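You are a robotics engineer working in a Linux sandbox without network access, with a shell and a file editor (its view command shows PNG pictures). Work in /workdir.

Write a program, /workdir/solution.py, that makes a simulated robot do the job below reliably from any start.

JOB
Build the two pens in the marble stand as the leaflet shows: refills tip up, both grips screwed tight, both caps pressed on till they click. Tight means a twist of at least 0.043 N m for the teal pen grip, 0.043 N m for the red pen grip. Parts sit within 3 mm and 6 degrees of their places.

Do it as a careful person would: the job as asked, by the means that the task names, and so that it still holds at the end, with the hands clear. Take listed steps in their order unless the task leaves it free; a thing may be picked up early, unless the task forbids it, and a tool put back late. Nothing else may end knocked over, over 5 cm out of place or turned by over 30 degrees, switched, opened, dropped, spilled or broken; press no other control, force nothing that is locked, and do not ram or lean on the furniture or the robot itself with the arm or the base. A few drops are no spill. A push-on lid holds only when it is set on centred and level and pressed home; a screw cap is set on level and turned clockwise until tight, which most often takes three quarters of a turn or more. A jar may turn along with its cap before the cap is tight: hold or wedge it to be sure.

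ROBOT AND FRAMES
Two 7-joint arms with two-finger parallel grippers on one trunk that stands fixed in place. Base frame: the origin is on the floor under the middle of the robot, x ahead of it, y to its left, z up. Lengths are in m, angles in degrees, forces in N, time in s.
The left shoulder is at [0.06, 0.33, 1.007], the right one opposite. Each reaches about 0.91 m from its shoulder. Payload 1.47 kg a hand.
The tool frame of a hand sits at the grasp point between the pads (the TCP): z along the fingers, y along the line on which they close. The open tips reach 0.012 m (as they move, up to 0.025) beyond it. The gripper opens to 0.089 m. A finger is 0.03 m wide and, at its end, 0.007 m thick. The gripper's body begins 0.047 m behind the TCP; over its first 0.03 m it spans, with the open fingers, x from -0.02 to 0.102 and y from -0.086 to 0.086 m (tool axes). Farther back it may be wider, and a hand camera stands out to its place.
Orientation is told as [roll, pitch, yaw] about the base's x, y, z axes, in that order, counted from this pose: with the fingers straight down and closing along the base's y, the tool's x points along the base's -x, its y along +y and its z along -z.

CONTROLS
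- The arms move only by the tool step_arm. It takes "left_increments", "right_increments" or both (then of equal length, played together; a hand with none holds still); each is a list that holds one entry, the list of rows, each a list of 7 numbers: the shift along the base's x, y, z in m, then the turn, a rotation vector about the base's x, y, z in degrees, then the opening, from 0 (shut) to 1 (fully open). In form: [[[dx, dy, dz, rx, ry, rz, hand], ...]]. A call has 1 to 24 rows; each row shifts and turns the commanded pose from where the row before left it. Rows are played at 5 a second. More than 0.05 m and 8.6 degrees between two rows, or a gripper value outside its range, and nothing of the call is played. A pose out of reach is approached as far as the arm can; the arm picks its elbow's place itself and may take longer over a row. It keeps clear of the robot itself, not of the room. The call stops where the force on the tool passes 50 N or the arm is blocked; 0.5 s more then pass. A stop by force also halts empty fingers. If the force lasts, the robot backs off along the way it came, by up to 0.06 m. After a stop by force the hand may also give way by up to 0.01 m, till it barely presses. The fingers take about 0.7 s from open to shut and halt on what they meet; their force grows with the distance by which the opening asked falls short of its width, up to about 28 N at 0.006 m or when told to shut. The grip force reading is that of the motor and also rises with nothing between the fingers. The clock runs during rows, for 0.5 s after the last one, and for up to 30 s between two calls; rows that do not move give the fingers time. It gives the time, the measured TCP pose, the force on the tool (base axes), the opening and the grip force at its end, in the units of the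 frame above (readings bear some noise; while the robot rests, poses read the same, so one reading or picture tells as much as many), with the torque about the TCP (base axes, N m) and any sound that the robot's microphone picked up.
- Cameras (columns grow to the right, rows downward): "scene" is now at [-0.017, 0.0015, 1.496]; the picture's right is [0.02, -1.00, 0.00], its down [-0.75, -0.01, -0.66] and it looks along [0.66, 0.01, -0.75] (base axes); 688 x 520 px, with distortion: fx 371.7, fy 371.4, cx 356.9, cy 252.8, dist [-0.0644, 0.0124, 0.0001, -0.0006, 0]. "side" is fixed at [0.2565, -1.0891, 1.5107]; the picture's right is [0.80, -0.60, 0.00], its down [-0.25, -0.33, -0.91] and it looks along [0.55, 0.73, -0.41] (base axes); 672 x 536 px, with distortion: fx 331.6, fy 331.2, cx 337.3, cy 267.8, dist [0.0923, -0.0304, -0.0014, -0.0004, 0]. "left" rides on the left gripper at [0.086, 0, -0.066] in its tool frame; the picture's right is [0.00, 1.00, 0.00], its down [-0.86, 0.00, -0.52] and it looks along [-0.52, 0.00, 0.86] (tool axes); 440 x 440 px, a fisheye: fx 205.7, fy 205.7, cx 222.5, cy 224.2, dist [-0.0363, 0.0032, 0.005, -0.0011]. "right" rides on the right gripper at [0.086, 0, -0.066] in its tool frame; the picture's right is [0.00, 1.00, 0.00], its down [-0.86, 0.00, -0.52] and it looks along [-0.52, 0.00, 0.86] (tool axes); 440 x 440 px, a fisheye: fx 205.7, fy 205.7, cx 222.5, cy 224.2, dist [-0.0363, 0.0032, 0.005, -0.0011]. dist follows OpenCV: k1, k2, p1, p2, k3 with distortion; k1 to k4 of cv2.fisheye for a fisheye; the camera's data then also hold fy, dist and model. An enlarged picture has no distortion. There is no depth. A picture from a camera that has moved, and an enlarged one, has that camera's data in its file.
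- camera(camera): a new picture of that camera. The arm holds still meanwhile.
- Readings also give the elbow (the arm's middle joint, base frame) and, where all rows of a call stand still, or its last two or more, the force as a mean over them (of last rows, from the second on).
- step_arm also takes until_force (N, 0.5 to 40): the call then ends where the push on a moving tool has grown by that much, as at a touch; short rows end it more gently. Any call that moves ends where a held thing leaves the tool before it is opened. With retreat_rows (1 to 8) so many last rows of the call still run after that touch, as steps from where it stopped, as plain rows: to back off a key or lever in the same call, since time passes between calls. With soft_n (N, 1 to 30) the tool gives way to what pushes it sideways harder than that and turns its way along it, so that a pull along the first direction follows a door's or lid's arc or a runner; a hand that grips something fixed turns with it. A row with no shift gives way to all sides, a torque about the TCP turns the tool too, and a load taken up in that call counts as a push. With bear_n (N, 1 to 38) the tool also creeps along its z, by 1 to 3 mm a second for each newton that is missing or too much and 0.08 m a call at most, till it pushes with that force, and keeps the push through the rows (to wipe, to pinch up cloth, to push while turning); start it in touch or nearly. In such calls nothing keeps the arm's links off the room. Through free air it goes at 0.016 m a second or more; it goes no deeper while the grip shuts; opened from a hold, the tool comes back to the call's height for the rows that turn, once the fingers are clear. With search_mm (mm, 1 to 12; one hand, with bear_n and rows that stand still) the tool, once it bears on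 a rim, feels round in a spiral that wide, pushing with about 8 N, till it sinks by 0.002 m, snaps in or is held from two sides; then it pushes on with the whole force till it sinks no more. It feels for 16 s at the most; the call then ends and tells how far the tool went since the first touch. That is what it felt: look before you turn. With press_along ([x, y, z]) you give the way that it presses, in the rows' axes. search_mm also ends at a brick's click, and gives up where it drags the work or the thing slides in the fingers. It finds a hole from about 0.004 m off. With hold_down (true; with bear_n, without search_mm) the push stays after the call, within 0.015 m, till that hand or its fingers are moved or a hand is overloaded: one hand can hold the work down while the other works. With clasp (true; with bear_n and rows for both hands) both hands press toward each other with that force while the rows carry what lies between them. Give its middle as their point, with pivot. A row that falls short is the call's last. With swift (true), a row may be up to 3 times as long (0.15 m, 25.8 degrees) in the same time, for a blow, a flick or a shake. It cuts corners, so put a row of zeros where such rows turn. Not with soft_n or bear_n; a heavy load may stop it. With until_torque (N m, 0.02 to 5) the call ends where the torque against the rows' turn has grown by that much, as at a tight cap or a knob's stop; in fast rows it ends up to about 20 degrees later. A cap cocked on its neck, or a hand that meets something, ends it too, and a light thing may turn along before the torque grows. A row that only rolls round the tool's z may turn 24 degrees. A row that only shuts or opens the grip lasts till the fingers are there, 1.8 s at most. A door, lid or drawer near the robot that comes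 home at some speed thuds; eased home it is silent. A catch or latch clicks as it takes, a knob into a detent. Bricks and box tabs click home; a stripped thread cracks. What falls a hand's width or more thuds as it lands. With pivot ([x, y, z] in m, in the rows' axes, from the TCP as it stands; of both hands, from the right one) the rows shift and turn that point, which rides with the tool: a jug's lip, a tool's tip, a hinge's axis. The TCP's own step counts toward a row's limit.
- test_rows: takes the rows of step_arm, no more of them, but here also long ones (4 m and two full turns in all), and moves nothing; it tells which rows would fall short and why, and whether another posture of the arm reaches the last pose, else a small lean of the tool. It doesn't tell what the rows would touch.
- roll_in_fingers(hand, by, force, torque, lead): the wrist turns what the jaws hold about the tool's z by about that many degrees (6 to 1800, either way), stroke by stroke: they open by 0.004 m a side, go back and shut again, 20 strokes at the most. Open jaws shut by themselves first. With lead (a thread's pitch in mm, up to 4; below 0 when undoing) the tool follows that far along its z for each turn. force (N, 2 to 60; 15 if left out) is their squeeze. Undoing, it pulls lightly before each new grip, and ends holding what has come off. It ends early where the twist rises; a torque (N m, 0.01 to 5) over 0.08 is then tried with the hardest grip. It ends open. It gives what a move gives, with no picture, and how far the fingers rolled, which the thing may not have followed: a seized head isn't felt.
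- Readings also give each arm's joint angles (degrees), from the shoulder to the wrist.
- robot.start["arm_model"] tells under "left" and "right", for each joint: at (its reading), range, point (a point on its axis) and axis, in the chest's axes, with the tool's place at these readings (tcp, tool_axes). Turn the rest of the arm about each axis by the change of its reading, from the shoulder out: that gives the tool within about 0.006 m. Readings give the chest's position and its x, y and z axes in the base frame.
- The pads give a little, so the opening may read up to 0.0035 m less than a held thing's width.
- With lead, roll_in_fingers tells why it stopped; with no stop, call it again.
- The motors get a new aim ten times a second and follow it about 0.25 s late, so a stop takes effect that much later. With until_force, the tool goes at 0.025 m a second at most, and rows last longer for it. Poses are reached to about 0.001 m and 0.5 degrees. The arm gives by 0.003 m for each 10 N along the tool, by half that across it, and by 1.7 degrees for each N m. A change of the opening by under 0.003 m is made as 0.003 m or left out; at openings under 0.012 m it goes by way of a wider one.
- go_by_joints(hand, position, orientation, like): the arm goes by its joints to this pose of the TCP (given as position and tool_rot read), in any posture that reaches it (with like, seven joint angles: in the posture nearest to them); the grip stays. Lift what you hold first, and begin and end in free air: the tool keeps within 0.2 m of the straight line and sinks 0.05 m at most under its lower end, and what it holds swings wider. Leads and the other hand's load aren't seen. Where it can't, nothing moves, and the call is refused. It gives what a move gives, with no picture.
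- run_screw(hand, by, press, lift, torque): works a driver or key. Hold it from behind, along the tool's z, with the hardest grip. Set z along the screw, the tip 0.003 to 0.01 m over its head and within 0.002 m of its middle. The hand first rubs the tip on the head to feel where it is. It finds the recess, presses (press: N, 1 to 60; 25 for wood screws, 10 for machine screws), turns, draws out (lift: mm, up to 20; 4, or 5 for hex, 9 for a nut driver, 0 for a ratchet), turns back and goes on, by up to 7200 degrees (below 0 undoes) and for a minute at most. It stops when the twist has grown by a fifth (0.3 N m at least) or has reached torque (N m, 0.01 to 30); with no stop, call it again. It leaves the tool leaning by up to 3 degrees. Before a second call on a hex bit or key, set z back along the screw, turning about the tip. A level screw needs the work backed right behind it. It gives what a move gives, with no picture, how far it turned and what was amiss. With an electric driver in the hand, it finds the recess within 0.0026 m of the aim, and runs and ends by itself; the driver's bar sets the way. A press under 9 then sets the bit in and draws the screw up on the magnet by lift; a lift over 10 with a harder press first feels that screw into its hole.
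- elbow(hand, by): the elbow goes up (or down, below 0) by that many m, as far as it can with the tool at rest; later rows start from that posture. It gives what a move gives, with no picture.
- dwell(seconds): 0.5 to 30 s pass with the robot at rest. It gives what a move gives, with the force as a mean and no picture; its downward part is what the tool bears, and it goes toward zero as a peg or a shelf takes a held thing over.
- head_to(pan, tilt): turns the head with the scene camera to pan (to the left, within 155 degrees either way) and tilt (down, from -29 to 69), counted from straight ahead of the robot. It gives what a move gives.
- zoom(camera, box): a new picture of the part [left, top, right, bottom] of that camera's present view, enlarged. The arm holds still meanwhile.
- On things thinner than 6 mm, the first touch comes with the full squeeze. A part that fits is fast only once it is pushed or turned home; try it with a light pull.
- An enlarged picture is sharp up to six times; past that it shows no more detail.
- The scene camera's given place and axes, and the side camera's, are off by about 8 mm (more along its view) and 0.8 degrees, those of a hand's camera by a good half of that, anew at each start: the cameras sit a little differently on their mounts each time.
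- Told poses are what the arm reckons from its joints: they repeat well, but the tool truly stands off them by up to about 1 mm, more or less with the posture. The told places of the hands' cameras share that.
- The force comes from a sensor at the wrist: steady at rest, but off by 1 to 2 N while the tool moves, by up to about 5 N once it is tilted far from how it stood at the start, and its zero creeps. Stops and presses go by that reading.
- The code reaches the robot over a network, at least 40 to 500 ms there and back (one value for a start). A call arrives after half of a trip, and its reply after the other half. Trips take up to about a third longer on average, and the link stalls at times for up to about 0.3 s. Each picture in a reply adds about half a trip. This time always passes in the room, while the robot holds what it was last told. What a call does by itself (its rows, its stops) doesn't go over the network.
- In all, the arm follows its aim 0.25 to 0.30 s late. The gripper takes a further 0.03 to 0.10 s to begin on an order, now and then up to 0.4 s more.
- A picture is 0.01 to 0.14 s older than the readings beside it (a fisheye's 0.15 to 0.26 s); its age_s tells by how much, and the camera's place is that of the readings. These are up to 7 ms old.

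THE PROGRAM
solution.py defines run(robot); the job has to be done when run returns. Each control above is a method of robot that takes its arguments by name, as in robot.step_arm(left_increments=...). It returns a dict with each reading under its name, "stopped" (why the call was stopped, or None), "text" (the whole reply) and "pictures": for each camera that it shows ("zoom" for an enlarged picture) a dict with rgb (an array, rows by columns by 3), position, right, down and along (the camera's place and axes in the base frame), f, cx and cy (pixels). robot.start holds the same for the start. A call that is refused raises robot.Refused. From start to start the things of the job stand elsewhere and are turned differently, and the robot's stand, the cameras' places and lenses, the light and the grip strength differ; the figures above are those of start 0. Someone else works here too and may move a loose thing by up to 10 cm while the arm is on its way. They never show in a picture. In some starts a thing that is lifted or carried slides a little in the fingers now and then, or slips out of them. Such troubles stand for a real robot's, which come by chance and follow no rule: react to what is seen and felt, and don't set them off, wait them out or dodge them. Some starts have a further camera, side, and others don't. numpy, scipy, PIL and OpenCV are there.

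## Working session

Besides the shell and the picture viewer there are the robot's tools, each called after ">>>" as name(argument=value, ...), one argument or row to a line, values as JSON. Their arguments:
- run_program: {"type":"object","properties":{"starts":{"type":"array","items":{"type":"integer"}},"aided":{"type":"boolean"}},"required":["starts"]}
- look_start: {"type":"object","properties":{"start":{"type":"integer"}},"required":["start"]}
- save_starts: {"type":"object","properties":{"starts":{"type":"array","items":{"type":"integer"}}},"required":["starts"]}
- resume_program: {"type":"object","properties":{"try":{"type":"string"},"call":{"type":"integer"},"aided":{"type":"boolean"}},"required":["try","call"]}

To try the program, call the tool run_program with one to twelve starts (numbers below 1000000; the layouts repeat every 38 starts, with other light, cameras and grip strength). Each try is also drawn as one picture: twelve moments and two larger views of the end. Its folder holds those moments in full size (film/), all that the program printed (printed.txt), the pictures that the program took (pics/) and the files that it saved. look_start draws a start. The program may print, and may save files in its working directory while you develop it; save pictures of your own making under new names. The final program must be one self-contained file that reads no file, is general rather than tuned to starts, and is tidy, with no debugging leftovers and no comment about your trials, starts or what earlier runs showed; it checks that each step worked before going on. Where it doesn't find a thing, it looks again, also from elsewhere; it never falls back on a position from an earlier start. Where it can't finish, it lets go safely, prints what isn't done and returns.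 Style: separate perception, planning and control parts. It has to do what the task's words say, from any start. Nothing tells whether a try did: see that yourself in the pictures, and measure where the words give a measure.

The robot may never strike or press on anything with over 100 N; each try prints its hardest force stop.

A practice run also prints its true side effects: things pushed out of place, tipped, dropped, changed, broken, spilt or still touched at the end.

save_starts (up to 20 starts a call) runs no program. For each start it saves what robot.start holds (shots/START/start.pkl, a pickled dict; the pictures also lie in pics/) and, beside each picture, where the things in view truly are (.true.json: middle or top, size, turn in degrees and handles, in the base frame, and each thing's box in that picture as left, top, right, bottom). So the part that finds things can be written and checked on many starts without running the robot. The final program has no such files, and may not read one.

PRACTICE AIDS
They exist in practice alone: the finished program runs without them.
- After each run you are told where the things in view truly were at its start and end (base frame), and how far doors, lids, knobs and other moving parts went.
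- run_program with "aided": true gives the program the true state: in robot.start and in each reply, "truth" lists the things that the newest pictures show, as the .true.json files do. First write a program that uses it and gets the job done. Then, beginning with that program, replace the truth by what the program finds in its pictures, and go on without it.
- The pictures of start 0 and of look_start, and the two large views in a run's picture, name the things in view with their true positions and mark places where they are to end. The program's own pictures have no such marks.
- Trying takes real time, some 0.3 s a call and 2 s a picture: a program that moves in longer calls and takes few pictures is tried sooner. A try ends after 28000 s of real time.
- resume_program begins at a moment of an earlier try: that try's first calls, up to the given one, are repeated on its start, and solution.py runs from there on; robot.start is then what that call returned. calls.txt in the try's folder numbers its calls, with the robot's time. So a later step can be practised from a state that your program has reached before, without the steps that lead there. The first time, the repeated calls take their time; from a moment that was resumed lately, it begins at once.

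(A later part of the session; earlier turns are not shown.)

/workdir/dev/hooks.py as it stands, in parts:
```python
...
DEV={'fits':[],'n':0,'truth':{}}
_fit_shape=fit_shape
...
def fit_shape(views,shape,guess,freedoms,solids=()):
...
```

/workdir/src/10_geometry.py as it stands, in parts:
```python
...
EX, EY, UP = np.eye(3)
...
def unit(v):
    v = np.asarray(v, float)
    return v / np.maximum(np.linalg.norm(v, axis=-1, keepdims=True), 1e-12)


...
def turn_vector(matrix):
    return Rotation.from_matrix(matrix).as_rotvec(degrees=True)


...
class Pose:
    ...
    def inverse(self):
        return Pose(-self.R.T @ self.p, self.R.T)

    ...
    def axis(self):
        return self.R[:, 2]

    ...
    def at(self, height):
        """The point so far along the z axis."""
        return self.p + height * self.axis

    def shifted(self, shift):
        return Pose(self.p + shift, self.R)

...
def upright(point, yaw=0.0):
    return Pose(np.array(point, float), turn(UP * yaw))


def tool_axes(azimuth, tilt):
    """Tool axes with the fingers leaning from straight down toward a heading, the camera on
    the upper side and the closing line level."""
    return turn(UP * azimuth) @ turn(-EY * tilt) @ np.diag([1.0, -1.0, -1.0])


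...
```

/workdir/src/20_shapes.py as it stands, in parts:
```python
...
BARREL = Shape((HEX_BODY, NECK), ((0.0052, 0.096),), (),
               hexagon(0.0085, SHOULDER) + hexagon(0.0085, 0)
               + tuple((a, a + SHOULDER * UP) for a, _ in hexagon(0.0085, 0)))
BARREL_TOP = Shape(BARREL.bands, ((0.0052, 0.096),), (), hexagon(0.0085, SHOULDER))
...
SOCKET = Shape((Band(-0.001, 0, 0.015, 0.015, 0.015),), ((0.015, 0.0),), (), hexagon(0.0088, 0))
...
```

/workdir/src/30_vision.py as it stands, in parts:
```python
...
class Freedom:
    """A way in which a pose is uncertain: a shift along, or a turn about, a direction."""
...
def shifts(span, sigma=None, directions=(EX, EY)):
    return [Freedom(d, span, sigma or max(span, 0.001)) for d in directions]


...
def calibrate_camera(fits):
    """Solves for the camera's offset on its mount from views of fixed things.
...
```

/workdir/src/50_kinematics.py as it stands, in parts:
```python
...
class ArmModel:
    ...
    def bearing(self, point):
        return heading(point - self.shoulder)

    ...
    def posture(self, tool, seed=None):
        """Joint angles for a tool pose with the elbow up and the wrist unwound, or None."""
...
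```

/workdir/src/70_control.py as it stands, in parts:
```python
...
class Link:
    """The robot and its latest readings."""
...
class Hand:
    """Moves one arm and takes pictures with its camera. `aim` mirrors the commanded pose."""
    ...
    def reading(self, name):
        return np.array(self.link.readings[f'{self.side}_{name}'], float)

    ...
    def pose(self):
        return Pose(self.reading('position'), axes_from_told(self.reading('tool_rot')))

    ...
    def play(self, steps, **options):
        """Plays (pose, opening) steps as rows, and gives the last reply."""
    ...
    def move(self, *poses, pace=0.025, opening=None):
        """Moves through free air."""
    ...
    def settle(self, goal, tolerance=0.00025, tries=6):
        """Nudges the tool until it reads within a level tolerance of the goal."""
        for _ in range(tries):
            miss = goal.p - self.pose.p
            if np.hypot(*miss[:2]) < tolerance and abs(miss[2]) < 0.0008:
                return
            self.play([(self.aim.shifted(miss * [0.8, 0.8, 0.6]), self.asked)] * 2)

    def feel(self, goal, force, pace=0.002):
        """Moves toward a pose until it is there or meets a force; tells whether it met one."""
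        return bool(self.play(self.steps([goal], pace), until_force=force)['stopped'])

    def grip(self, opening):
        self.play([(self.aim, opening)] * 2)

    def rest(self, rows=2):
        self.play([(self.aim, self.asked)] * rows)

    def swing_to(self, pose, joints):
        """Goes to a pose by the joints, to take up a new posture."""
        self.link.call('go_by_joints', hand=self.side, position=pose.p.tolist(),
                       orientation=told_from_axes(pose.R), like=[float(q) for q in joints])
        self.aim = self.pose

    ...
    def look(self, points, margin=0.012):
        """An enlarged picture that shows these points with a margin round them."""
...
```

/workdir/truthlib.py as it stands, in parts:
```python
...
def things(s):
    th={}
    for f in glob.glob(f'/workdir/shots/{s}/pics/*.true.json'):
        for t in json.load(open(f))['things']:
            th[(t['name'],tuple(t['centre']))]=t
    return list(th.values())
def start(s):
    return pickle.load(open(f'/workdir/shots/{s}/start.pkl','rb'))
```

```bash
cd /workdir && cat src/70_control.py dev/hooks.py dev/ecommon.py dev/e4.py dev/build.sh dev/devlib.py dev/a5.py
```

```text
# ======================================================================================
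# Control: one hand with its camera
# ======================================================================================

class Link:
    """The robot and its latest readings."""

    def __init__(self, robot):
        self.robot = robot
        self.readings = robot.start

    def call(self, control, **arguments):
        try:
            reply = getattr(self.robot, control)(**arguments)
        except self.robot.Refused as refusal:
            raise Trouble(f'{control} was refused: {refusal}') from refusal
        if 'left_position' in reply:
            self.readings = reply
        return reply


class Hand:
    """Moves one arm and takes pictures with its camera. `aim` mirrors the commanded pose."""

    def __init__(self, link, side):
        self.link, self.side = link, side
        self.model = ArmModel(link.readings, side)
        self.lens = link.readings['pictures'][side]
        self.correction = Pose(np.zeros(3))
        self.aim = self.pose
        self.asked = self.opening

    def reading(self, name):
        return np.array(self.link.readings[f'{self.side}_{name}'], float)

    @property
    def pose(self):
        return Pose(self.reading('position'), axes_from_told(self.reading('tool_rot')))

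    @property
    def opening(self):
        return float(self.reading('opening'))

    @property
    def force(self):
        return self.reading('contact_force')

    @property
    def joints(self):
        return self.reading('joint angles')

    @property
    def mount(self):
        return CAMERA_MOUNT @ self.correction

    def play(self, steps, **options):
        """Plays (pose, opening) steps as rows, and gives the last reply."""
        reply = None
        for first in range(0, len(steps), 24):
            rows, line = [], [self.aim] + [pose for pose, _ in steps[first:first + 24]]
            for pose, opening in steps[first:first + 24]:
                rows.append([*map(float, pose.p - self.aim.p), *map(float, turn_vector(pose.R @ self.aim.R.T)),
                             float(np.clip(opening / FULL_OPENING, 0, 1))])
                self.aim, self.asked = pose, opening
            reply = self.link.call('step_arm', **{f'{self.side}_increments': [rows]}, **options)
            if 'bear_n' in options:
                self.aim = self.pose
            elif reply['stopped']:
                self.aim = self.nearest_on(line)
            if reply['stopped']:
                break
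        return reply

    def nearest_on(self, line):
        """The pose along a line of poses that lies nearest to the tool."""
        poses = [a.toward(b, share) for a, b in zip(line[:-1], line[1:]) for share in np.linspace(0, 1, 11)]
        return min(poses, key=lambda pose: np.hypot(*(np.array(pose.gap(self.pose)) * [1, 0.001])))

    def steps(self, poses, pace=0.025, spin=7.0, opening=None, start=None):
        """Straight stretches through poses, cut into steps of at most a pace and a spin."""
        steps, last = [], start or self.aim
        for pose in poses:
            distance, angle = last.gap(pose)
            count = int(np.ceil(max(distance / pace, angle / spin, 1e-6)))
            steps += [(last.toward(pose, (k + 1) / count), self.asked if opening is None else opening)
                      for k in range(count)]
            last = pose
        return steps

    def move(self, *poses, pace=0.025, opening=None):
        """Moves through free air."""
        steps = self.steps(poses, pace, opening=opening)
        reply = self.play(steps + steps[-1:])
        distance, angle = self.pose.gap(poses[-1])
        if reply['stopped'] or distance > 0.005 or angle > 2.5:
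            self.aim = self.pose
            raise Trouble(f"the {self.side} hand did not arrive: {reply['stopped'] or 'it fell short'}")

    def settle(self, goal, tolerance=0.00025, tries=6):
        """Nudges the tool until it reads within a level tolerance of the goal."""
        for _ in range(tries):
            miss = goal.p - self.pose.p
            if np.hypot(*miss[:2]) < tolerance and abs(miss[2]) < 0.0008:
                return
            self.play([(self.aim.shifted(miss * [0.8, 0.8, 0.6]), self.asked)] * 2)

    def feel(self, goal, force, pace=0.002):
        """Moves toward a pose until it is there or meets a force; tells whether it met one."""
        return bool(self.play(self.steps([goal], pace), until_force=force)['stopped'])

    def grip(self, opening):
        self.play([(self.aim, opening)] * 2)

    def rest(self, rows=2):
        self.play([(self.aim, self.asked)] * rows)

    def swing_to(self, pose, joints):
        """Goes to a pose by the joints, to take up a new posture."""
        self.link.call('go_by_joints', hand=self.side, position=pose.p.tolist(),
                       orientation=told_from_axes(pose.R), like=[float(q) for q in joints])
        self.aim = self.pose

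    def fisheye_pixels(self, points):
        local = (self.pose @ self.mount).inverse(points)
        off_axis = np.hypot(local[:, 0], local[:, 1]) + 1e-9
        angle = np.arctan2(off_axis, local[:, 2])
        bent = angle * (1 + sum(k * angle ** (2 * n + 2) for n, k in enumerate(self.lens['dist'])))
        return np.array([self.lens['cx'], self.lens['cy']]) + local[:, :2] * (self.lens['f'] * bent / off_axis)[:, None]

    def look(self, points, margin=0.012):
        """An enlarged picture that shows these points with a margin round them."""
        points = np.atleast_2d(points)
        pixels = self.fisheye_pixels(np.vstack([points + margin * d for d in np.vstack([np.eye(3), -np.eye(3)])]))
        size = np.array(self.lens['rgb'].shape[1::-1])
        half = float(np.clip(np.ptp(pixels, axis=0).max() / 2, 34, 130))
        middle = np.clip((pixels.min(axis=0) + pixels.max(axis=0)) / 2, half, size - half)
        box = [int(round(v)) for v in (*(middle - half), *(middle + half))]
        picture = self.link.call('zoom', camera=self.side, box=box)['pictures']['zoom']
        axes = Rotation.from_matrix(np.array([picture['right'], picture['down'], picture['along']]).T).as_matrix()
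        camera = Pose(np.array(picture['position']), axes).toward(self.pose @ CAMERA_MOUNT, 0.5)
        return View(picture, camera @ self.correction, camera @ CAMERA_MOUNT.inverse, self.opening)


# ---- development hooks (never part of the final file) ----
import pickle, atexit
DEV={'fits':[],'n':0,'truth':{}}
_fit_shape=fit_shape
def _shape_name(shape):
    return next((k for k,v in globals().items() if v is shape and k.isupper()),'shape')
def fit_shape(views,shape,guess,freedoms,solids=()):
    fit=_fit_shape(views,shape,guess,freedoms,solids)
    DEV['n']+=1
    for j,view in enumerate(views):
        im=(255*(view.rgb/255)**0.7).astype('u1')
        pts,n=visible_edges(view,shape,fit.pose,solids)
        if len(pts):
            px,found=match_edges(view,pts,n,2.0)
            for u,f in zip(view.project(pts),found): cv2.circle(im,(int(round(u[0])),int(round(u[1]))),0,(0,255,0) if f else (255,0,255),-1)
        cv2.putText(im,'%s %.2f'%(_shape_name(shape),fit.quality),(5,30),0,0.5,(255,255,0))
        cv2.imwrite('fit%03d_%d.jpg'%(DEV['n'],j),im[...,::-1],[cv2.IMWRITE_JPEG_QUALITY,88])
    print('  fit%03d'%DEV['n'],_shape_name(shape),'q%.2f'%fit.quality,(fit.pose.p*1000).round(1),'d',((fit.pose.p-guess.p)*1000).round(1),'ax',np.degrees(fit.pose.axis[:2]).round(1),'yaw %.1f'%fit.pose.yaw,[v.tag for v in views])
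    return fit
_look=Hand.look
def _look2(self,points,margin=0.012):
    v=_look(self,points,margin); v.tag=DEV.get('calls',0)
    np.savez('view%03d.npz'%v.tag,f=v.f,c=v.centre,cp=v.camera.p,cR=v.camera.R,tp=v.tool.p,tR=v.tool.R,op=v.opening,side=self.side)
    return v
Hand.look=_look2
_call=Link.call
def _call2(self,control,**a):
    r=_call(self,control,**a); DEV['calls']=DEV.get('calls',0)+1
    if r.get('truth'): DEV['truth']=r['truth']
    extra={k:v for k,v in r.items() if k not in('text','pictures','truth','clock','taken') and not k.startswith(('left','right','chest','head','stopped in')) and v}
    if 'stopped' in extra: extra['stopped']=extra['stopped'][:90]
    if control!='zoom' and (extra or DEV.get('verbose')):
        s='left' if ('left_increments' in a or a.get('hand')=='left') else 'right'
        print('   call',DEV['calls'],control,{k:v for k,v in a.items() if 'incr' not in k and k not in('like','position','orientation')},r.get(s+'_position'),'F',r.get(s+'_contact_force'),'T',r.get(s+'_torque'),'op',r.get(s+'_opening'),r.get(s+'_finger_force'),extra)
    return r
Link.call=_call2
def home(hand):
    pose=Pose(np.array([0.45,0.36 if hand.side=='left' else -0.36,1.03]),tool_axes(0,30))
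    hand.swing_to(pose,hand.model.posture(pose))
def held_at(point,axes,g): return Pose(np.array(point)-axes@np.array(g),axes)
def calibrate(hand,holes):
    mid=np.mean(holes,axis=0); b=hand.model.bearing(mid); fits=[[],[]]
    for az,tilt,off in [(0,30,[-.01,0,.08]),(45,30,[-.01,0,.08]),(0,55,[-.02,0,.10]),(-45,30,[-.01,0,.08]),(0,10,[-.04,0,.08])]:
        hand.move(Pose(mid+off,tool_axes(b*.5+az,tilt)))
        v=hand.look(holes,0.025)
        for k in (0,1):
            g=upright(holes[k]); f=_fit_shape([v],SOCKET,g,shifts(0.008)+[Freedom(unit(g.p-v.camera.p),0.015,0.02),Freedom(UP,0,5,g.p)])
            if f.quality>0.7: fits[k].append(f)
    c,pl,sc=calibrate_camera(fits); hand.correction=c
    print('cal',c.p.tolist(),turn_vector(c.R).tolist(),np.round(pl,5).tolist(),sc,list(map(len,fits)))
    return pl
def in_hand(tool,pivot,span=0.003,tspan=4):
    return [Freedom(tool.R[:,1],tspan,5,pivot),Freedom(unit(np.cross(tool.R[:,1],UP)),span,0.003),Freedom(UP,0,0.002),Freedom(tool.R[:,1],0.001,0.001)]
def show(h,tag=''): print(tag,(h.pose.p*1000).round(1),'aim-pose',((h.aim.p-h.pose.p)*1000).round(1),'F',h.force,'T',h.reading('torque'),'op',h.opening,h.reading('finger_force'),'q',h.joints)
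def run(robot):
    link=Link(robot); L,R=Hand(link,'left'),Hand(link,'right')
    home(L); home(R)
    holes=calibrate(L,np.array([[.62,.08,.78],[.62,-.01,.78]]))
    for B,hole in (([0.552,0.181,0.746],holes[0]),([0.558,0.233,0.746],holes[1])):
        g=upright(B,-6); G=[-0.003,0,0.012]
        A=tool_axes(-6,30)
        L.move(held_at(g.at(0.084+0.09),A,G),opening=0.04)
        L.move(held_at(g.at(0.084+0.035),A,G))
        v=L.look(g.at(0.09),0.015)
        f=fit_shape([v],BARREL_TOP,g,shifts(0.005)+[Freedom(UP,0,0.002),Freedom(UP,8,8,g.p)])
        f2=fit_shape([v],BARREL,f.pose,shifts(0.001)+[Freedom(UP,0,0.002),Freedom(UP,0,8,f.pose.p)]+leans(f.pose.at(0.09),2))
        g=upright(np.r_[f.pose.p[:2],0.746],f.pose.yaw)
        A=tool_axes(g.yaw,30); T=held_at(g.at(0.084),A,G)
        L.move(T,pace=0.01); L.settle(T,0.0004); show(L,'at grasp')
        L.grip(0); show(L,'shut')
        held=L.pose.inverse@g
        L.move(T.shifted(UP*0.03),pace=0.005); show(L,'up')
        L.move(T.shifted(UP*0.13))
        goal=upright(hole+UP*0.012,0)
        L.move((goal@held.inverse).shifted(UP*0.08),goal@held.inverse); show(L,'above')
        for it in range(2):
            g=L.pose@held
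            v=L.look([g.p,g.at(0.096),hole],0.015)
            g=v.tool@held
            f=fit_shape([v],BARREL,g,in_hand(v.tool,g.at(0.084))+[Freedom(UP,0,2,g.p),Freedom(unit(np.cross(v.tool.R[:,1],UP)),0,0.5,g.at(0.084))])
            held=v.tool.inverse@f.pose; print('held',(held.p*1000).round(1),held.axis.round(3))
            s=fit_shape([v],SOCKET,upright(hole),shifts(0.002)+[Freedom(UP,0,1,hole)],[(BARREL,f.pose)])
            T=upright(s.pose.p+UP*0.002,0)@held.inverse
            L.move(T); L.settle(T); show(L,'aligned')
        DEV['verbose']=1
        met=L.feel(L.aim.shifted(-UP*0.006),3,pace=0.001); show(L,'feel %s'%met)
        if met:
            r=L.play([(L.aim,L.asked)]*3,bear_n=8,search_mm=3,press_along=[0,0,-1]); show(L,'search'); print(r['text'][-400:])
        met=L.feel(L.aim.shifted(-UP*0.04),8,pace=0.002); show(L,'feel %s'%met); print('foot',(L.pose@held).p)
        L.rest(); show(L)
        L.grip(0.035); show(L,'open')
        DEV['verbose']=0
        g=L.pose@held
        L.move(L.aim.shifted(UP*0.035))
        v=L.look(g.at(0.09),0.015)
        f=fit_shape([v],BARREL_TOP,g,shifts(0.003)+[Freedom(UP,0.003,0.003),Freedom(UP,3,3,g.p)])
        L.move(L.aim.shifted(UP*0.08))
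#!/bin/bash
# build.sh final | build.sh dev [extra files]
cd /workdir
if [ "$1" = final ]; then cat src/*.py > solution.py; else shift; cat src/*.py dev/hooks.py "$@" > solution.py; fi
python3 -m py_compile solution.py
import glob,pickle,sys
src=''.join(open(f).read() for f in sorted(glob.glob('/workdir/src/*.py')))
exec(compile(src,'all_src','exec'),globals())
def overlay(view,fit,shape,solids=(),scale=1,gamma=0.7,text=None):
    im=(255*(view.rgb/255)**gamma).astype('u1')
    im=cv2.resize(im,None,fx=scale,fy=scale)
    pts,n=visible_edges(view,shape,fit.pose,solids)
    if len(pts):
        px,found=match_edges(view,pts,n,2.0)
        for u,f in zip((view.project(pts)+.5)*scale-.5,found): cv2.circle(im,(int(round(u[0])),int(round(u[1]))),0 if scale==1 else 1,(0,255,0) if f else (255,0,255),-1)
    cv2.putText(im,text or '%.2f'%fit.quality,(5,15),0,0.5,(255,255,0))
    return im
def sheet(ims,cols=3,out='/workdir/pics/m.png'):
    h=max(i.shape[0] for i in ims); w=max(i.shape[1] for i in ims)
    W=np.zeros((h*(-(-len(ims)//cols)),w*cols,3),'u1')
    for k,i in enumerate(ims): W[k//cols*h:k//cols*h+i.shape[0],k%cols*w:k%cols*w+i.shape[1]]=i
    cv2.imwrite(out,W[...,::-1])
def xview(e,corr=None):
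    pic=e['pic']; h=e['h']
    tool=Pose(np.array(e['read'][h+'_position']),axes_from_told(e['read'][h+'_tool_rot']))
    U,_,V=np.linalg.svd(np.array([pic['right'],pic['down'],pic['along']]).T)
    cam=Pose(np.array(pic['position']),U@V).toward(tool@CAMERA_MOUNT,0.5)
    return View(pic,cam if corr is None else cam@corr,tool,e['read'][h+'_opening'])
from devlib import *
from truthlib import start
st=start(12)
for side,pts in (('left',[(.45,.2,.8),(.55,.18,.84),(.62,-.01,.88),(.77,-.11,.86)]),('right',[(.42,0,.76),(.62,.08,.88),(.77,-.02,.88)])):
    m=ArmModel(st,side)
    for p in pts:
        p=np.array(p); b=m.bearing(p)
        for az,t in ((0,0),(0,30),(40,30),(-40,30),(0,45),(0,90),(30,90)):
            T=Pose(p,tool_axes(b+az,t)); q=m.posture(T)
            print(side,p,az,t,'%.3f'%m.spare_reach(T),None if q is None else (q.round().astype(int).tolist(),m.forward(q)[2][3].round(2).tolist()))
```

```bash
cd /workdir/dev && time python3 a5.py; cat ../truthlib.py; cat ../pics/layouts.txt | head -60
```

```text
left [0.45 0.2  0.8 ] 0 0 0.311 ([18, 6, 0, 141, 0, 33, 0], [0.14, 0.3, 1.29])
left [0.45 0.2  0.8 ] 0 30 0.425 ([18, 4, 0, 164, 0, -18, 0], [0.13, 0.31, 1.29])
left [0.45 0.2  0.8 ] 40 30 0.395 ([25, 3, -5, 150, -78, 20, 115], [0.12, 0.31, 1.3])
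left [0.45 0.2  0.8 ] -40 30 0.395 ([11, 3, 5, 150, 78, 20, -115], [0.12, 0.31, 1.3])
left [0.45 0.2  0.8 ] 0 45 0.447 ([18, 18, 0, 168, 0, -51, 0], [0.19, 0.29, 1.27])
left [0.45 0.2  0.8 ] 0 90 0.439 None
left [0.45 0.2  0.8 ] 30 90 0.407 None
left [0.55 0.18 0.84] 0 0 0.205 ([17, 17, 0, 117, 0, 46, 0], [0.19, 0.29, 1.27])
left [0.55 0.18 0.84] 0 30 0.325 ([17, 10, 0, 144, 0, -3, 0], [0.16, 0.3, 1.29])
left [0.55 0.18 0.84] 40 30 0.295 ([89, 26, -66, 137, 0, 12, 52], [0.11, 0.18, 1.26])
left [0.55 0.18 0.84] -40 30 0.295 ([-54, 26, 66, 137, 0, 12, -52], [0.18, 0.42, 1.26])
left [0.55 0.18 0.84] 0 45 0.361 ([17, 15, 0, 151, 0, -31, 0], [0.18, 0.29, 1.28])
left [0.55 0.18 0.84] 0 90 0.368 None
left [0.55 0.18 0.84] 30 90 0.346 None
left [ 0.62 -0.01  0.88] 0 0 0.057 ([31, 42, 0, 72, 0, 67, 0], [0.26, 0.21, 1.19])
left [ 0.62 -0.01  0.88] 0 30 0.180 ([31, 25, 0, 111, 0, 14, 0], [0.21, 0.24, 1.25])
left [ 0.62 -0.01  0.88] 40 30 0.150 ([66, 33, -35, 103, -7, 28, 54], [0.17, 0.16, 1.23])
left [ 0.62 -0.01  0.88] -40 30 0.150 ([-3, 33, 35, 103, 7, 28, -54], [0.26, 0.31, 1.23])
left [ 0.62 -0.01  0.88] 0 45 0.222 ([31, 26, 0, 121, 0, -12, 0], [0.21, 0.24, 1.25])
left [ 0.62 -0.01  0.88] 0 90 0.237 ([31, 56, 0, 114, 0, -80, 0], [0.29, 0.19, 1.13])
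left [ 0.62 -0.01  0.88] 30 90 0.226 ([107, 107, -78, 121, 25, -17, 86], [0.03, 0.05, 0.91])
left [ 0.77 -0.11  0.86] 0 0 -0.117 None
left [ 0.77 -0.11  0.86] 0 30 0.002 ([32, 72, 0, 32, 0, 46, 0], [0.31, 0.17, 1.05])
left [ 0.77 -0.11  0.86] 40 30 -0.026 None
left [ 0.77 -0.11  0.86] -40 30 -0.026 None
left [ 0.77 -0.11  0.86] 0 45 0.041 ([32, 60, 0, 64, 0, 11, 0], [0.3, 0.18, 1.11])
left [ 0.77 -0.11  0.86] 0 90 0.056 ([32, 85, 0, 51, 0, -46, 0], [0.31, 0.17, 0.98])
left [ 0.77 -0.11  0.86] 30 90 0.047 ([72, 110, -98, 67, 9, 5, 102], [0.19, 0.08, 0.91])
right [0.42 0.   0.76] 0 0 0.236 ([43, 23, 0, 124, 0, 32, 0], [0.18, -0.22, 1.26])
right [0.42 0.   0.76] 0 30 0.341 ([43, 22, 0, 147, 0, -19, 0], [0.18, -0.22, 1.26])
right [0.42 0.   0.76] 40 30 0.315 ([-17, 34, 50, 141, -8, -2, -51], [0.25, -0.35, 1.23])
right [0.42 0.   0.76] -40 30 0.315 ([102, 34, -50, 141, 8, -2, 51], [0.06, -0.13, 1.23])
right [0.42 0.   0.76] 0 45 0.360 ([43, 32, 0, 151, 0, -48, 0], [0.21, -0.19, 1.23])
right [0.42 0.   0.76] 0 90 0.353 None
right [0.42 0.   0.76] 30 90 0.325 None
right [0.62 0.08 0.88] 0 0 0.019 ([36, 54, 0, 51, 0, 75, 0], [0.28, -0.17, 1.14])
right [0.62 0.08 0.88] 0 30 0.142 ([36, 32, 0, 100, 0, 18, 0], [0.22, -0.21, 1.23])
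right [0.62 0.08 0.88] 40 30 0.112 ([8, 39, 30, 91, 6, 32, -52], [0.27, -0.27, 1.21])
right [0.62 0.08 0.88] -40 30 0.112 ([65, 39, -30, 91, -6, 32, 52], [0.18, -0.14, 1.21])
right [0.62 0.08 0.88] 0 45 0.183 ([36, 32, 0, 112, 0, -8, 0], [0.22, -0.21, 1.23])
right [0.62 0.08 0.88] 0 90 0.199 ([36, 59, 0, 105, 0, -74, 0], [0.28, -0.17, 1.11])
right [0.62 0.08 0.88] 30 90 0.189 ([-34, 108, 81, 112, -23, -14, -87], [0.32, -0.44, 0.91])
right [ 0.77 -0.02  0.88] 0 0 -0.060 None
right [ 0.77 -0.02  0.88] 0 30 0.061 ([24, 48, 0, 73, 0, 29, 0], [0.29, -0.23, 1.17])
right [ 0.77 -0.02  0.88] 40 30 0.032 ([7, 56, 23, 59, 4, 46, -50], [0.33, -0.28, 1.13])
right [ 0.77 -0.02  0.88] -40 30 0.032 ([41, 56, -23, 59, -4, 46, 50], [0.28, -0.17, 1.13])
right [ 0.77 -0.02  0.88] 0 45 0.102 ([24, 45, 0, 88, 0, 2, 0], [0.28, -0.23, 1.18])
right [ 0.77 -0.02  0.88] 0 90 0.118 ([24, 69, 0, 82, 0, -61, 0], [0.33, -0.21, 1.06])
right [ 0.77 -0.02  0.88] 30 90 0.110 ([-31, 110, 90, 90, -18, -5, -91], [0.32, -0.43, 0.91])
import json,pickle,glob
import numpy as np
def things(s):
    th={}
    for f in glob.glob(f'/workdir/shots/{s}/pics/*.true.json'):
        for t in json.load(open(f))['things']:
            th[(t['name'],tuple(t['centre']))]=t
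    return list(th.values())
def start(s):
    return pickle.load(open(f'/workdir/shots/{s}/start.pkl','rb'))
START 0 [0.5679, 0.3232, 1.0157] [0.0, 0.0, 0.0] [0.3875, -0.0565, 1.0631] [0.0, 0.0, 0.0] [1.0, 48.7] ['scene', 'right', 'left', 'side'] [0.0001, 0.0002, 1.0071]
      cam scene [-0.017   0.0015  1.496 ] (520, 688, 3) 371.7 radial
      cam right [ 0.3013 -0.057   1.1294] (440, 440, 3) 205.7 fisheye
      cam left [0.4815 0.3237 1.0817] (440, 440, 3) 205.7 fisheye
      cam side [ 0.2565 -1.0891  1.5107] (536, 672, 3) 331.6 radial
    barrel rack [0.587, 0.196, 0.754] [0.096, 0.16, 0.028] -74.0 0 [0.74, 0.768] 
    brass ring [0.533, -0.129, 0.744] [0.019, 0.019, 0.008] 146.0 0 [0.74, 0.748] 
    brass ring [0.572, -0.035, 0.744] [0.019, 0.019, 0.008] -120.0 0 [0.74, 0.748] 
    pen refill [0.579, 0.221, 0.809] [0.006, 0.006, 0.126] -74.0 0 [0.746, 0.872] 
    pen refill [0.594, 0.171, 0.809] [0.006, 0.006, 0.126] -74.0 0 [0.746, 0.872] 
    red pen barrel [0.632, 0.236, 0.794] [0.017, 0.02, 0.096] -74.0 0 [0.746, 0.842] 
    red pen cap [0.548, -0.078, 0.748] [0.017, 0.019, 0.048] -82.0 90 [0.737, 0.759] 
    red pen grip [0.541, 0.155, 0.78] [0.017, 0.016, 0.038] -74.0 0 [0.761, 0.799] 
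    teal pen barrel [0.647, 0.186, 0.794] [0.017, 0.02, 0.096] -74.0 0 [0.746, 0.842] 
    teal pen cap [0.568, 0.054, 0.748] [0.017, 0.019, 0.048] -172.0 90 [0.737, 0.759] 
    teal pen grip [0.527, 0.205, 0.78] [0.017, 0.016, 0.038] -74.0 0 [0.761, 0.799] 
START 1 [0.3784, 0.2657, 1.0744] [0.0, 0.0, 0.0] [0.3904, -0.0328, 1.0637] [0.0, 0.0, 0.0] None ['scene', 'right', 'left', 'side'] [0.0001, -0.0, 1.0071]
      cam scene [0.8858 1.2113 1.9966] (520, 688, 3) 390.5 radial
      cam right [ 0.3038 -0.0318  1.1303] (440, 440, 3) 205.7 fisheye
      cam left [0.292  0.2654 1.1407] (440, 440, 3) 205.7 fisheye
      cam side [-0.1863  1.6932  1.5206] (536, 672, 3) 681.7 radial
    barrel rack [0.602, 0.239, 0.754] [0.096, 0.16, 0.028] -79.0 0 [0.74, 0.768] 
    brass ring [0.531, 0.035, 0.744] [0.019, 0.019, 0.008] 31.0 0 [0.74, 0.748] 
    brass ring [0.612, 0.029, 0.744] [0.019, 0.019, 0.008] 177.0 0 [0.74, 0.748] 
    pen refill [0.597, 0.264, 0.809] [0.006, 0.006, 0.126] -79.0 0 [0.746, 0.872] 
    pen refill [0.607, 0.213, 0.809] [0.006, 0.006, 0.126] -79.0 0 [0.746, 0.872] 
    red pen barrel [0.651, 0.275, 0.794] [0.017, 0.02, 0.096] -79.0 0 [0.746, 0.842] 
    red pen cap [0.699, -0.096, 0.756] [0.017, 0.019, 0.048] 19.0 70 [0.735, 0.776] 
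    red pen grip [0.553, 0.202, 0.78] [0.017, 0.016, 0.038] -79.0 0 [0.761, 0.799] 
    teal pen barrel [0.661, 0.224, 0.794] [0.017, 0.02, 0.096] -79.0 0 [0.746, 0.842] 
    teal pen cap [0.555, -0.043, 0.748] [0.017, 0.019, 0.048] -65.0 90 [0.737, 0.759] 
    teal pen grip [0.543, 0.253, 0.78] [0.017, 0.016, 0.038] -79.0 0 [0.761, 0.799] 
START 2 [0.405, 0.2242, 1.0821] [0.0, -0.1, 0.0] [0.3847, -0.0765, 1.0641] [0.0, 0.0, -0.1] None ['scene', 'right', 'left', 'side'] [0.0, -0.0002, 1.0071]
      cam scene [ 0.0905 -1.8862  1.8768] (520, 688, 3) 537.2 radial
      cam right [ 0.299  -0.0762  1.1305] (440, 440, 3) 205.7 fisheye
      cam left [0.3182 0.2245 1.1481] (440, 440, 3) 205.7 fisheye
      cam side [-0.5618 -2.7575  2.1012] (536, 672, 3) 704.1 radial
    barrel rack [0.568, 0.19, 0.754] [0.096, 0.16, 0.028] -71.0 0 [0.74, 0.768] 
    brass ring [0.463, -0.203, 0.744] [0.019, 0.019, 0.008] -42.0 0 [0.74, 0.748] 
    brass ring [0.543, -0.106, 0.744] [0.019, 0.019, 0.008] -178.0 0 [0.74, 0.748] 
    marble pen stand [0.67, -0.015, 0.76] [0.17, 0.08, 0.04] -90.0 0 [0.74, 0.78] 
    peg board [0.62, -0.2, 0.752] [0.096, 0.11, 0.024] -90.0 0 [0.74, 0.764] 
    pen refill [0.559, 0.214, 0.809] [0.006, 0.006, 0.126] -71.0 0 [0.746, 0.872] 
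    pen refill [0.576, 0.165, 0.809] [0.006, 0.006, 0.126] -71.0 0 [0.746, 0.872] 
    red pen barrel [0.611, 0.232, 0.794] [0.017, 0.02, 0.096] -71.0 0 [0.746, 0.842] 
    red pen cap [0.475, 0.039, 0.748] [0.017, 0.019, 0.048] -155.0 90 [0.737, 0.759] 
    red pen grip [0.524, 0.147, 0.78] [0.017, 0.016, 0.038] -71.0 0 [0.761, 0.799] 
    teal pen barrel [0.628, 0.183, 0.794] [0.017, 0.02, 0.096] -71.0 0 [0.746, 0.842] 
    teal pen cap [0.6, 0.043, 0.748] [0.017, 0.019, 0.048] -169.0 90 [0.737, 0.759] 
    teal pen grip [0.507, 0.196, 0.78] [0.017, 0.016, 0.038] -71.0 0 [0.761, 0.799] 
START 3 [0.4525, 0.2839, 1.0346] [0.0, 0.0, 0.0] [0.4396, -0.1447, 1.0339] [0.0, 0.0, 0.0] None ['scene', 'right', 'left', 'side'] [-0.0001, 0.0002, 1.0071]
      cam scene [0.6379 0.8698 2.0179] (520, 688, 3) 452.0 radial
      cam right [ 0.353  -0.1438  1.1003] (440, 440, 3) 205.7 fisheye
      cam left [0.3654 0.2838 1.1007] (440, 440, 3) 205.7 fisheye
      cam side [-0.7163  2.4915  1.8031] (536, 672, 3) 704.1 radial
    barrel rack [0.697, 0.119, 0.754] [0.096, 0.16, 0.028] -103.0 0 [0.74, 0.768] 
    brass ring [0.558, -0.23, 0.744] [0.019, 0.019, 0.008] 118.0 0 [0.74, 0.748] 
    brass ring [0.631, -0.112, 0.744] [0.019, 0.019, 0.008] -71.0 0 [0.74, 0.748] 
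    leaflet [0.596, 0.58, 0.873] [0.42, 0.193, 0.265] 90.0 0 [0.74, 1.005] 
    marble pen stand [0.72, -0.115, 0.76] [0.17, 0.08, 0.04] -90.0 0 [0.74, 0.78] 
real	0m1.710s
user	0m1.625s
sys	0m0.096s
```

View /workdir/start0/pics/000_scene.png

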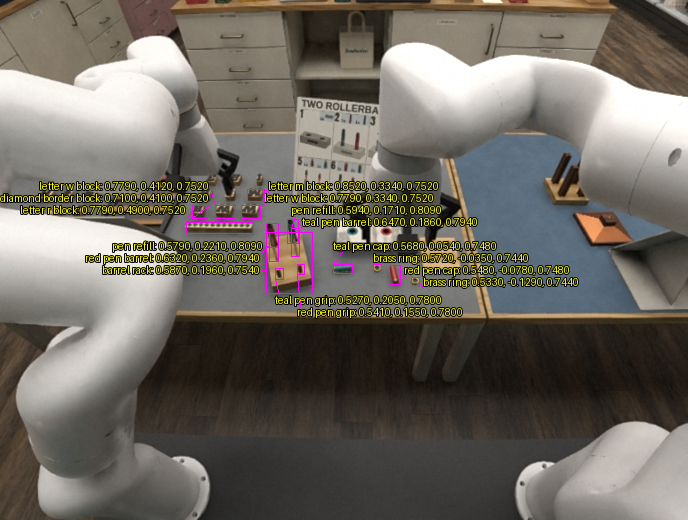

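```bash
cd /workdir && cat > dev/lay.py <<'E'
import sys; sys.path.insert(0,'/workdir')
from truthlib import *
for s in range(38):
    T=things(s); st=start(s)
    def g(n): return [t for t in T if t['name']==n]
    o='%2d '%s
    for n,sh in (('marble pen stand','S'),('barrel rack','K'),('peg board','P'),('teal pen cap','tc'),('red pen cap','rc'),('brass ring','r')):
        for t in g(n): o+='%s(%d,%d%s%s) '%(sh,t['centre'][0]*1000,t['centre'][1]*1000,(',z%d'%(t['centre'][2]*1000)) if sh in('tc','rc','r') and t['centre'][2]>0.7485 else '',(',y%d'%t['yaw']+(',t%d'%t['tilt'] if sh in('tc','rc') and t['tilt']!=90 else '')) if sh in('K','tc','rc') else '')
    print(o, 'chest',np.round(st['chest position'],3).tolist() if abs(st['chest position'][2]-1.007)>0.002 else '')
E
python3 dev/lay.py; ls runs; ls pics
```

```text
 0 K(587,196,y-74) tc(568,54,y-172) rc(548,-78,y-82) r(533,-129) r(572,-35)  chest 
 1 K(602,239,y-79) tc(555,-43,y-65) rc(699,-96,z756,y19,t70) r(612,29) r(531,35)  chest 
 2 S(670,-15) K(568,190,y-71) P(620,-200) tc(600,43,y-169) rc(475,39,y-155) r(463,-203) r(543,-106)  chest 
 3 S(720,-115) K(697,119,y-103) tc(669,-247,y104) rc(576,-107,y38) r(558,-230) r(631,-112)  chest 
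 4 K(688,122,y-75) P(720,-250) tc(583,-108,y39) rc(678,-12,y146) r(600,-294) r(642,-155)  chest 
 5 S(620,85) K(545,289,y-58) P(570,-100) tc(616,-182,y-21) rc(479,44,y-59) r(474,-75) r(478,133)  chest 
 6 K(683,195,y-89) P(635,-81) tc(610,-216,y144) rc(634,-108,z761,y71)  chest 
 7 S(670,-15) K(578,185,y-78) P(620,-200) tc(463,-50,y-147) rc(560,-52,y-117) r(476,-171) r(560,4)  chest 
 8 S(720,-15) K(628,163,y-76) P(737,-218) tc(809,-269,y-33) rc(558,-178,y3) r(512,-226) r(639,-120)  chest 
 9 S(720,-115) K(632,109,y-91) P(621,-295) tc(596,-288,z760,y87) rc(564,-215,y-2) r(711,-289) r(638,-81)  chest 
10 S(670,-65) K(599,124,y-122) tc(556,-159,y70) rc(569,-205,z754,y108,t73) r(501,-86) r(483,-241)  chest 
11 S(670,-15) K(633,208,y-98) P(554,-196) tc(612,-137,z749,y48) rc(536,-28,y-49) r(528,118) r(560,33)  chest 
12 S(620,35) K(500,213,y-96) P(577,-172) tc(532,90,y-57) rc(534,-205,z760,y62) r(594,-81) r(416,7)  chest 
13 K(581,244,y-65) P(507,-85) tc(460,-52,z760,y106) rc(541,125,y-99) r(793,-180) r(603,-170)  chest 
14 S(620,-65) K(593,148,y-123) P(534,-253) tc(510,-163,y46) rc(615,-267,z750,y-34) r(429,-19) r(542,-326)  chest 
15 S(770,35) K(660,238,y-72) P(720,-150) tc(682,47,y-109) rc(628,-112,y56) r(660,96) r(602,64)  chest 
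16 S(670,35) K(620,250,y-120) P(650,-132) tc(533,143,y86) rc(528,70,y-54) r(660,-144,z756) r(516,-88)  chest 
17 S(670,-115) K(644,95,y-114) tc(493,-222,y-122) rc(486,-39,y-22) r(590,-303) r(687,-322,z756)  chest 
18 S(770,85) K(645,281,y-117) P(720,-100) tc(663,106,y-170) rc(698,-27,y68) r(611,132) r(573,-20)  chest 
19 S(770,85) P(720,-100) tc(685,98,y-173) rc(652,42,y94) r(579,-33) r(607,-76)  chest 
20 S(770,35) P(744,-142) tc(630,-83,y-117) rc(646,6,y-150) r(692,-153,z756) r(600,112)  chest 
21 S(720,-15) P(588,-99) tc(566,-76,z760,y165) rc(541,68,y-152) r(625,38) r(527,-203)  chest 
22 S(670,85) K(604,268,y-61) P(620,-100) tc(535,14,y129) rc(505,56,y139) r(487,123) r(716,-160)  chest 
23 K(583,171,y-86) P(670,-200) tc(558,-17,y-2) rc(747,-198,y5) r(621,-67) r(516,-154)  chest 
24 S(670,-65) K(583,123,y-98) P(620,-250) tc(532,-164,y-54) rc(548,-68,y-49) r(581,7) r(493,19)  chest 
25 S(720,35) K(676,210,y-79) P(584,-115) tc(606,52,y28) rc(503,-57,y47) r(688,-191) r(545,-17)  chest 
26 S(670,-65) K(635,164,y-101) tc(599,-151,y35) rc(693,-320,y90) r(706,-261) r(537,55)  chest 
27 S(670,35) K(594,204,y-101) P(536,-82) tc(536,-176,y34) rc(505,76,y57) r(645,-125) r(543,-120,z756)  chest 
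28 S(670,35) K(567,223,y-113) P(605,-152) tc(701,-80,y154) rc(569,-67,y-87) r(541,41) r(519,-38)  chest 
29 K(672,149,y-69) tc(657,-192,y9) rc(635,16,y-2) r(783,-181) r(699,-189)  chest 
30 S(620,35) K(570,240,y-56) P(570,-150) tc(683,-202,y41) rc(570,-75,y35) r(474,35) r(407,28)  chest 
31 S(720,-65) K(610,128,y-78) P(670,-250) tc(717,-179,y67) rc(597,-231,z754,y128,t75) r(551,-158)  chest 
32 S(620,-15) K(509,179,y-120) P(587,-214) tc(538,-263,z760,y138) rc(427,35,y-129) r(494,-53) r(493,-101)  chest 
33 S(720,35) K(665,212,y-87) P(670,-150) tc(630,-32,y-134) rc(581,-104,y3) r(606,54) r(577,-144)  chest 
34 S(720,85) K(696,298,y-90) P(670,-100) tc(537,40,y90) rc(520,186,y-9) r(523,-112) r(626,-183)  chest 
35 S(720,-15) K(674,209,y-97) P(670,-200) tc(744,-183,y-176) rc(551,11,y-72) r(595,123) r(532,-149)  chest 
36 S(620,35) K(559,248,y-71) P(556,-139) tc(642,-178,z749,y19) rc(468,-44,y-85) r(472,32)  chest 
37 S(720,-65) K(625,136,y-109) P(696,-232) tc(748,-297,y99) rc(518,-47,y64) r(565,-295) r(517,-142)  chest 
003_start4
004_start12
005_start12
006_start30
007_start12
layouts.txt
m.png
m0.png
m1.png
m2.png
```

```bash
cd /workdir && cat > dev/ecommon.py <<'E'
def travel(hand,pose):
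    q=hand.model.posture(pose); assert q is not None
    hand.swing_to(pose,q)
def home(hand):
    travel(hand,Pose(np.array([0.42,0.38 if hand.side=='left' else -0.38,1.03]),tool_axes(0,20)))
def held_at(point,axes,g): return Pose(np.array(point)-axes@np.array(g),axes)
def calibrate(hand,holes):
    mid=np.mean(holes,axis=0); b=hand.model.bearing(mid); fits=[[],[]]
    for az,tilt,off in [(0,30,[-.01,0,.08]),(45,30,[-.01,0,.08]),(0,55,[-.02,0,.10]),(-45,30,[-.01,0,.08]),(0,10,[-.04,0,.08])]:
        travel(hand,Pose(mid+off,tool_axes(b*.5+az,tilt)))
        v=hand.look(holes,0.025)
        for k in (0,1):
            g=upright(holes[k]); f=_fit_shape([v],SOCKET,g,shifts(0.008)+[Freedom(unit(g.p-v.camera.p),0.015,0.02),Freedom(UP,0,5,g.p)])
            if f.quality>0.7: fits[k].append(f)
    c,pl,sc=calibrate_camera(fits); hand.correction=c
    print('cal',c.p.round(5).tolist(),turn_vector(c.R).round(3).tolist(),np.round(pl,5).tolist(),sc,list(map(len,fits)))
    return pl
def in_hand(tool,pivot,span=0.003,tspan=4):
    return [Freedom(tool.R[:,1],tspan,5,pivot),Freedom(unit(np.cross(tool.R[:,1],UP)),span,0.003),Freedom(UP,0,0.002),Freedom(tool.R[:,1],0.001,0.001)]
def show(h,tag=''): print(tag,(h.pose.p*1000).round(1),'aim-pose',((h.aim.p-h.pose.p)*1000).round(1),'F',h.force,'T',h.reading('torque'),'op',h.opening,h.reading('finger_force'),'q',h.joints)
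def attach(robot,s):
    import pickle
    st=pickle.load(open('/workdir/shots/%d/start.pkl'%s,'rb'))
    link=Link(robot); now=dict(robot.start); m=dict(st); m.update({k:v for k,v in now.items() if k!='pictures'}); link.readings=m
    L,R=Hand(link,'left'),Hand(link,'right')
    return link,L,R
def truth(name): return [t for t in DEV['truth'] if name in t['name']]
def tell(*names):
    for n in names:
        for t in truth(n): print('    TRUE',t['name'],t['centre'],t.get('yaw'),t.get('tilt'))
E
cat > dev/e5.py <<'E'
def run(robot):
    link=Link(robot); L,R=Hand(link,'left'),Hand(link,'right')
    home(L); home(R)
    H=np.array([[.62,.08,.78],[.62,-.01,.78]])
    calibrate(R,H); home(R)
    holes=calibrate(L,H)
    for B,hole in (([0.552,0.181,0.746],holes[0]),([0.558,0.233,0.746],holes[1])):
        g=upright(B,-6); G=[-0.003,0,0.012]
        A=tool_axes(-6,30)
        L.move(L.aim.shifted(UP*(0.96-L.aim.p[2])),opening=0.04)
        travel(L,held_at(g.at(0.084+0.11),A,G))
        L.move(held_at(g.at(0.084+0.035),A,G))
        v=L.look(g.at(0.09),0.015)
        f=fit_shape([v],BARREL_TOP,g,shifts(0.005)+[Freedom(UP,0,0.002),Freedom(UP,8,8,g.p)])
        g=upright(np.r_[f.pose.p[:2],0.746],f.pose.yaw)
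        A=tool_axes(g.yaw,30); T=held_at(g.at(0.084),A,G)
        L.move(T,pace=0.01); L.settle(T,0.0004); show(L,'at grasp')
        L.grip(0); show(L,'shut')
        held=L.pose.inverse@g
        L.move(T.shifted(UP*0.03),pace=0.005); show(L,'up')
        L.move(T.shifted(UP*0.14))
        goal=upright(hole+UP*0.012,0)
        travel(L,(goal@held.inverse).shifted(UP*0.08))
        L.move(goal@held.inverse); show(L,'above')
        for it in range(2):
            g=L.pose@held
            v=L.look([g.p,g.at(0.096),hole],0.015)
            g=v.tool@held
            f=fit_shape([v],BARREL,g,in_hand(v.tool,g.at(0.084))+[Freedom(UP,0,2,g.p),Freedom(unit(np.cross(v.tool.R[:,1],UP)),0,0.5,g.at(0.084))])
            held=v.tool.inverse@f.pose; print('held',(held.p*1000).round(1),held.axis.round(3))
            s=fit_shape([v],SOCKET,upright(hole),shifts(0.002)+[Freedom(UP,0,1,hole)],[(BARREL,f.pose)])
            T=upright(s.pose.p+UP*0.002,0)@held.inverse
            L.move(T); L.settle(T); show(L,'aligned')
        met=L.feel(L.aim.shifted(-UP*0.006),3,pace=0.001); show(L,'feel %s'%met)
        if met:
            r=L.play([(L.aim,L.asked)]*3,bear_n=8,search_mm=3,press_along=[0,0,-1]); show(L,'search'); print(r['text'][-400:])
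        met=L.feel(L.aim.shifted(-UP*0.04),8,pace=0.002); show(L,'feel %s'%met); print('foot',(L.pose@held).p)
        L.rest(); show(L)
        L.grip(0.035); show(L,'open')
        g=L.pose@held
        L.move(L.aim.shifted(UP*0.035))
        v=L.look(g.at(0.09),0.015)
        f=fit_shape([v],BARREL_TOP,g,shifts(0.003)+[Freedom(UP,0.003,0.003),Freedom(UP,3,3,g.p)])
        L.move(L.aim.shifted(UP*0.08))
    home(L)
E
dev/build.sh dev dev/ecommon.py dev/e5.py
```

```text
(no output)
```

>>> run_program(
  starts=[12],
  aided=true,
)

```text
start 12: the program ran to its end; ended at 133 s after 94 calls; force stops 0; side effects: none; picture: runs/008_start12/film.png
truly, at the start (base frame, m): teal pen barrel middle [0.552, 0.181, 0.794], turned -96.0 degrees; brass ring middle [0.594, -0.081, 0.744], turned -162.0 degrees; pen refill middle [0.503, 0.239, 0.809], turned -96.0 degrees; red pen barrel middle [0.558, 0.233, 0.794], turned -96.0 degrees; brass ring middle [0.416, 0.007, 0.744], turned -46.0 degrees; pen refill middle [0.497, 0.187, 0.809], turned -96.0 degrees; teal pen grip middle [0.448, 0.245, 0.78], turned -96.0 degrees; teal pen cap middle [0.532, 0.09, 0.748], turned -57.0 degrees; red pen grip middle [0.443, 0.193, 0.78], turned -96.0 degrees; red pen cap middle [0.534, -0.205, 0.76], turned 62.0 degrees; marble pen stand middle [0.62, 0.035, 0.76], turned -90.0 degrees; peg board middle [0.577, -0.172, 0.752], turned -90.0 degrees; diamond border block middle [0.66, 0.46, 0.752], turned 89.0 degrees; leaflet middle [0.496, 0.73, 0.873], turned 90.0 degrees; barrel rack middle [0.5, 0.213, 0.754], turned -96.0 degrees; letter w block middle [0.729, 0.462, 0.752], turned 87.0 degrees
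truly, at the end (base frame, m): teal pen barrel middle [0.62, 0.08, 0.796], turned -90.0 degrees; brass ring middle [0.594, -0.081, 0.744], turned -162.0 degrees; pen refill middle [0.503, 0.239, 0.809], turned -96.0 degrees; red pen barrel middle [0.62, -0.01, 0.796], turned -90.0 degrees; brass ring middle [0.416, 0.007, 0.744], turned -46.0 degrees; pen refill middle [0.497, 0.187, 0.809], turned -96.0 degrees; teal pen grip middle [0.448, 0.245, 0.78], turned -96.0 degrees; teal pen cap middle [0.532, 0.09, 0.748], turned -57.0 degrees; red pen grip middle [0.443, 0.193, 0.78], turned -96.0 degrees; red pen cap middle [0.534, -0.205, 0.76], turned 62.0 degrees; barrel rack middle [0.5, 0.213, 0.754], turned -96.0 degrees; diamond border block middle [0.66, 0.46, 0.752], turned 89.0 degrees; peg board middle [0.577, -0.172, 0.752], turned -90.0 degrees; leaflet middle [0.496, 0.73, 0.873], turned 90.0 degrees; letter w block middle [0.729, 0.384, 0.752], turned 86.0 degrees; letter w block middle [0.729, 0.462, 0.752], turned 87.0 degrees
.2]
  fit006 BARREL_TOP q0.99 [620.8  78.7 749. ] d [-0.1 -0.4 -1.7] ax [-0.1  0.2] yaw 0.2 [61]
  fit007 BARREL_TOP q1.00 [558.1 232.4 746.8] d [ 0.1 -0.6  0.8] ax [0. 0.] yaw -6.3 [66]
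at grasp [554.5 233.1 841.6] aim-pose [ 0.2 -0.3  0.3] F [ 0.6 -0.1  0.2] T [0.   0.09 0.02] op 0.0403 0.0 q [ 10.3   8.5  -5.3 142.6 -41.3  -1.6  40.9]
shut [554.3 233.  841.4] aim-pose [ 0.4 -0.2  0.5] F [0.6 0.  0.3] T [-0.03  0.1   0.01] op 0.0166 27.9 q [  9.1   8.5  -4.  142.8 -40.2  -1.8  39.3]
up [554.7 233.  871.5] aim-pose [ 0.  -0.2  0.4] F [ 0.6  0.  -0.3] T [-0.02  0.07  0.01] op 0.0166 28.0 q [  1.3   3.2   6.8 144.  -23.8   3.   24.9]
above [615.7 -11.9 887.2] aim-pose [0.6 0.7 0.2] F [ 0.4  0.  -0.2] T [-0.02  0.06  0.01] op 0.0166 28.2 q [ 55.8  27.8 -23.9 106.1 -15.9  24.3  49.8]
  fit008 BARREL q0.90 [620.  -12.2 793.9] d [0.3 0.1 2.3] ax [-0.1 -0. ] yaw -0.1 [73]
held [-43.    0.2  82.7] [ 0.5    0.    -0.866]
  fit009 SOCKET q0.99 [620.4 -10.6 780. ] d [0.3 0.7 0. ] ax [0. 0.] yaw -0.0 [73]
aligned [617.  -10.2 875.3] aim-pose [ 0.2  0.6 -0.2] F [0.6 0.  0. ] T [-0.02  0.08  0.01] op 0.0166 28.0 q [ 55.5  29.  -23.9 106.5 -15.9  22.7  50. ]
  fit010 BARREL q0.85 [621.2 -10.5 782.2] d [-0.1  0.   0.1] ax [-0. -0.] yaw -0.2 [81]
held [-43.    0.2  82.5] [ 0.501 -0.    -0.866]
  fit011 SOCKET q1.00 [620.3 -10.6 780. ] d [0.2 0.7 0. ] ax [0. 0.] yaw 0.0 [81]
aligned [616.2 -10.2 875.3] aim-pose [ 0.   0.3 -0.1] F [ 0.4 -0.1 -0.3] T [0.   0.03 0.01] op 0.0166 27.9 q [ 55.6  28.9 -23.9 106.6 -16.   22.6  50.2]
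feel False [616.2 -10.4 869.3] aim-pose [ 0.   0.5 -0.1] F [0.4 0.  0. ] T [-0.01  0.06  0.01] op 0.0166 27.7 q [ 55.5  29.6 -23.9 106.7 -16.   21.9  50.4]
   call 88 step_arm {'until_force': 8} [0.6166, -0.0101, 0.8435] F [0.2, -0.2, 1.1] T [0.0, 0.09, 0.03] op 0.0166 27.8 {'stopped': 'stopped in row 18 (left hand): the force on the tool changed by as much as was asked; the '}
feel True [616.6 -10.1 843.5] aim-pose [-0.4  0.2  0. ] F [ 0.2 -0.2  1.1] T [0.   0.09 0.03] op 0.0166 27.8 q [ 55.3  32.5 -23.9 107.2 -16.1  18.8  51.5]
foot [ 0.62077879 -0.0104825   0.75051858]
 [616.6 -10.1 843.5] aim-pose [-0.4  0.2  0. ] F [ 0.3 -0.1  0.5] T [0.   0.09 0.03] op 0.0166 27.7 q [ 55.3  32.5 -23.9 107.2 -16.1  18.8  51.5]
open [616.6 -10.1 843.5] aim-pose [-0.4  0.2  0. ] F [ 0.5 -0.2  0.2] T [0.01 0.07 0.04] op 0.0352 0.1 q [ 55.3  32.5 -23.9 107.2 -16.1  18.8  51.5]
  fit012 BARREL_TOP q0.97 [620.7 -10.5 748.9] d [-0.1 -0.2 -1.6] ax [-0.  0.] yaw -0.1 [92]
```

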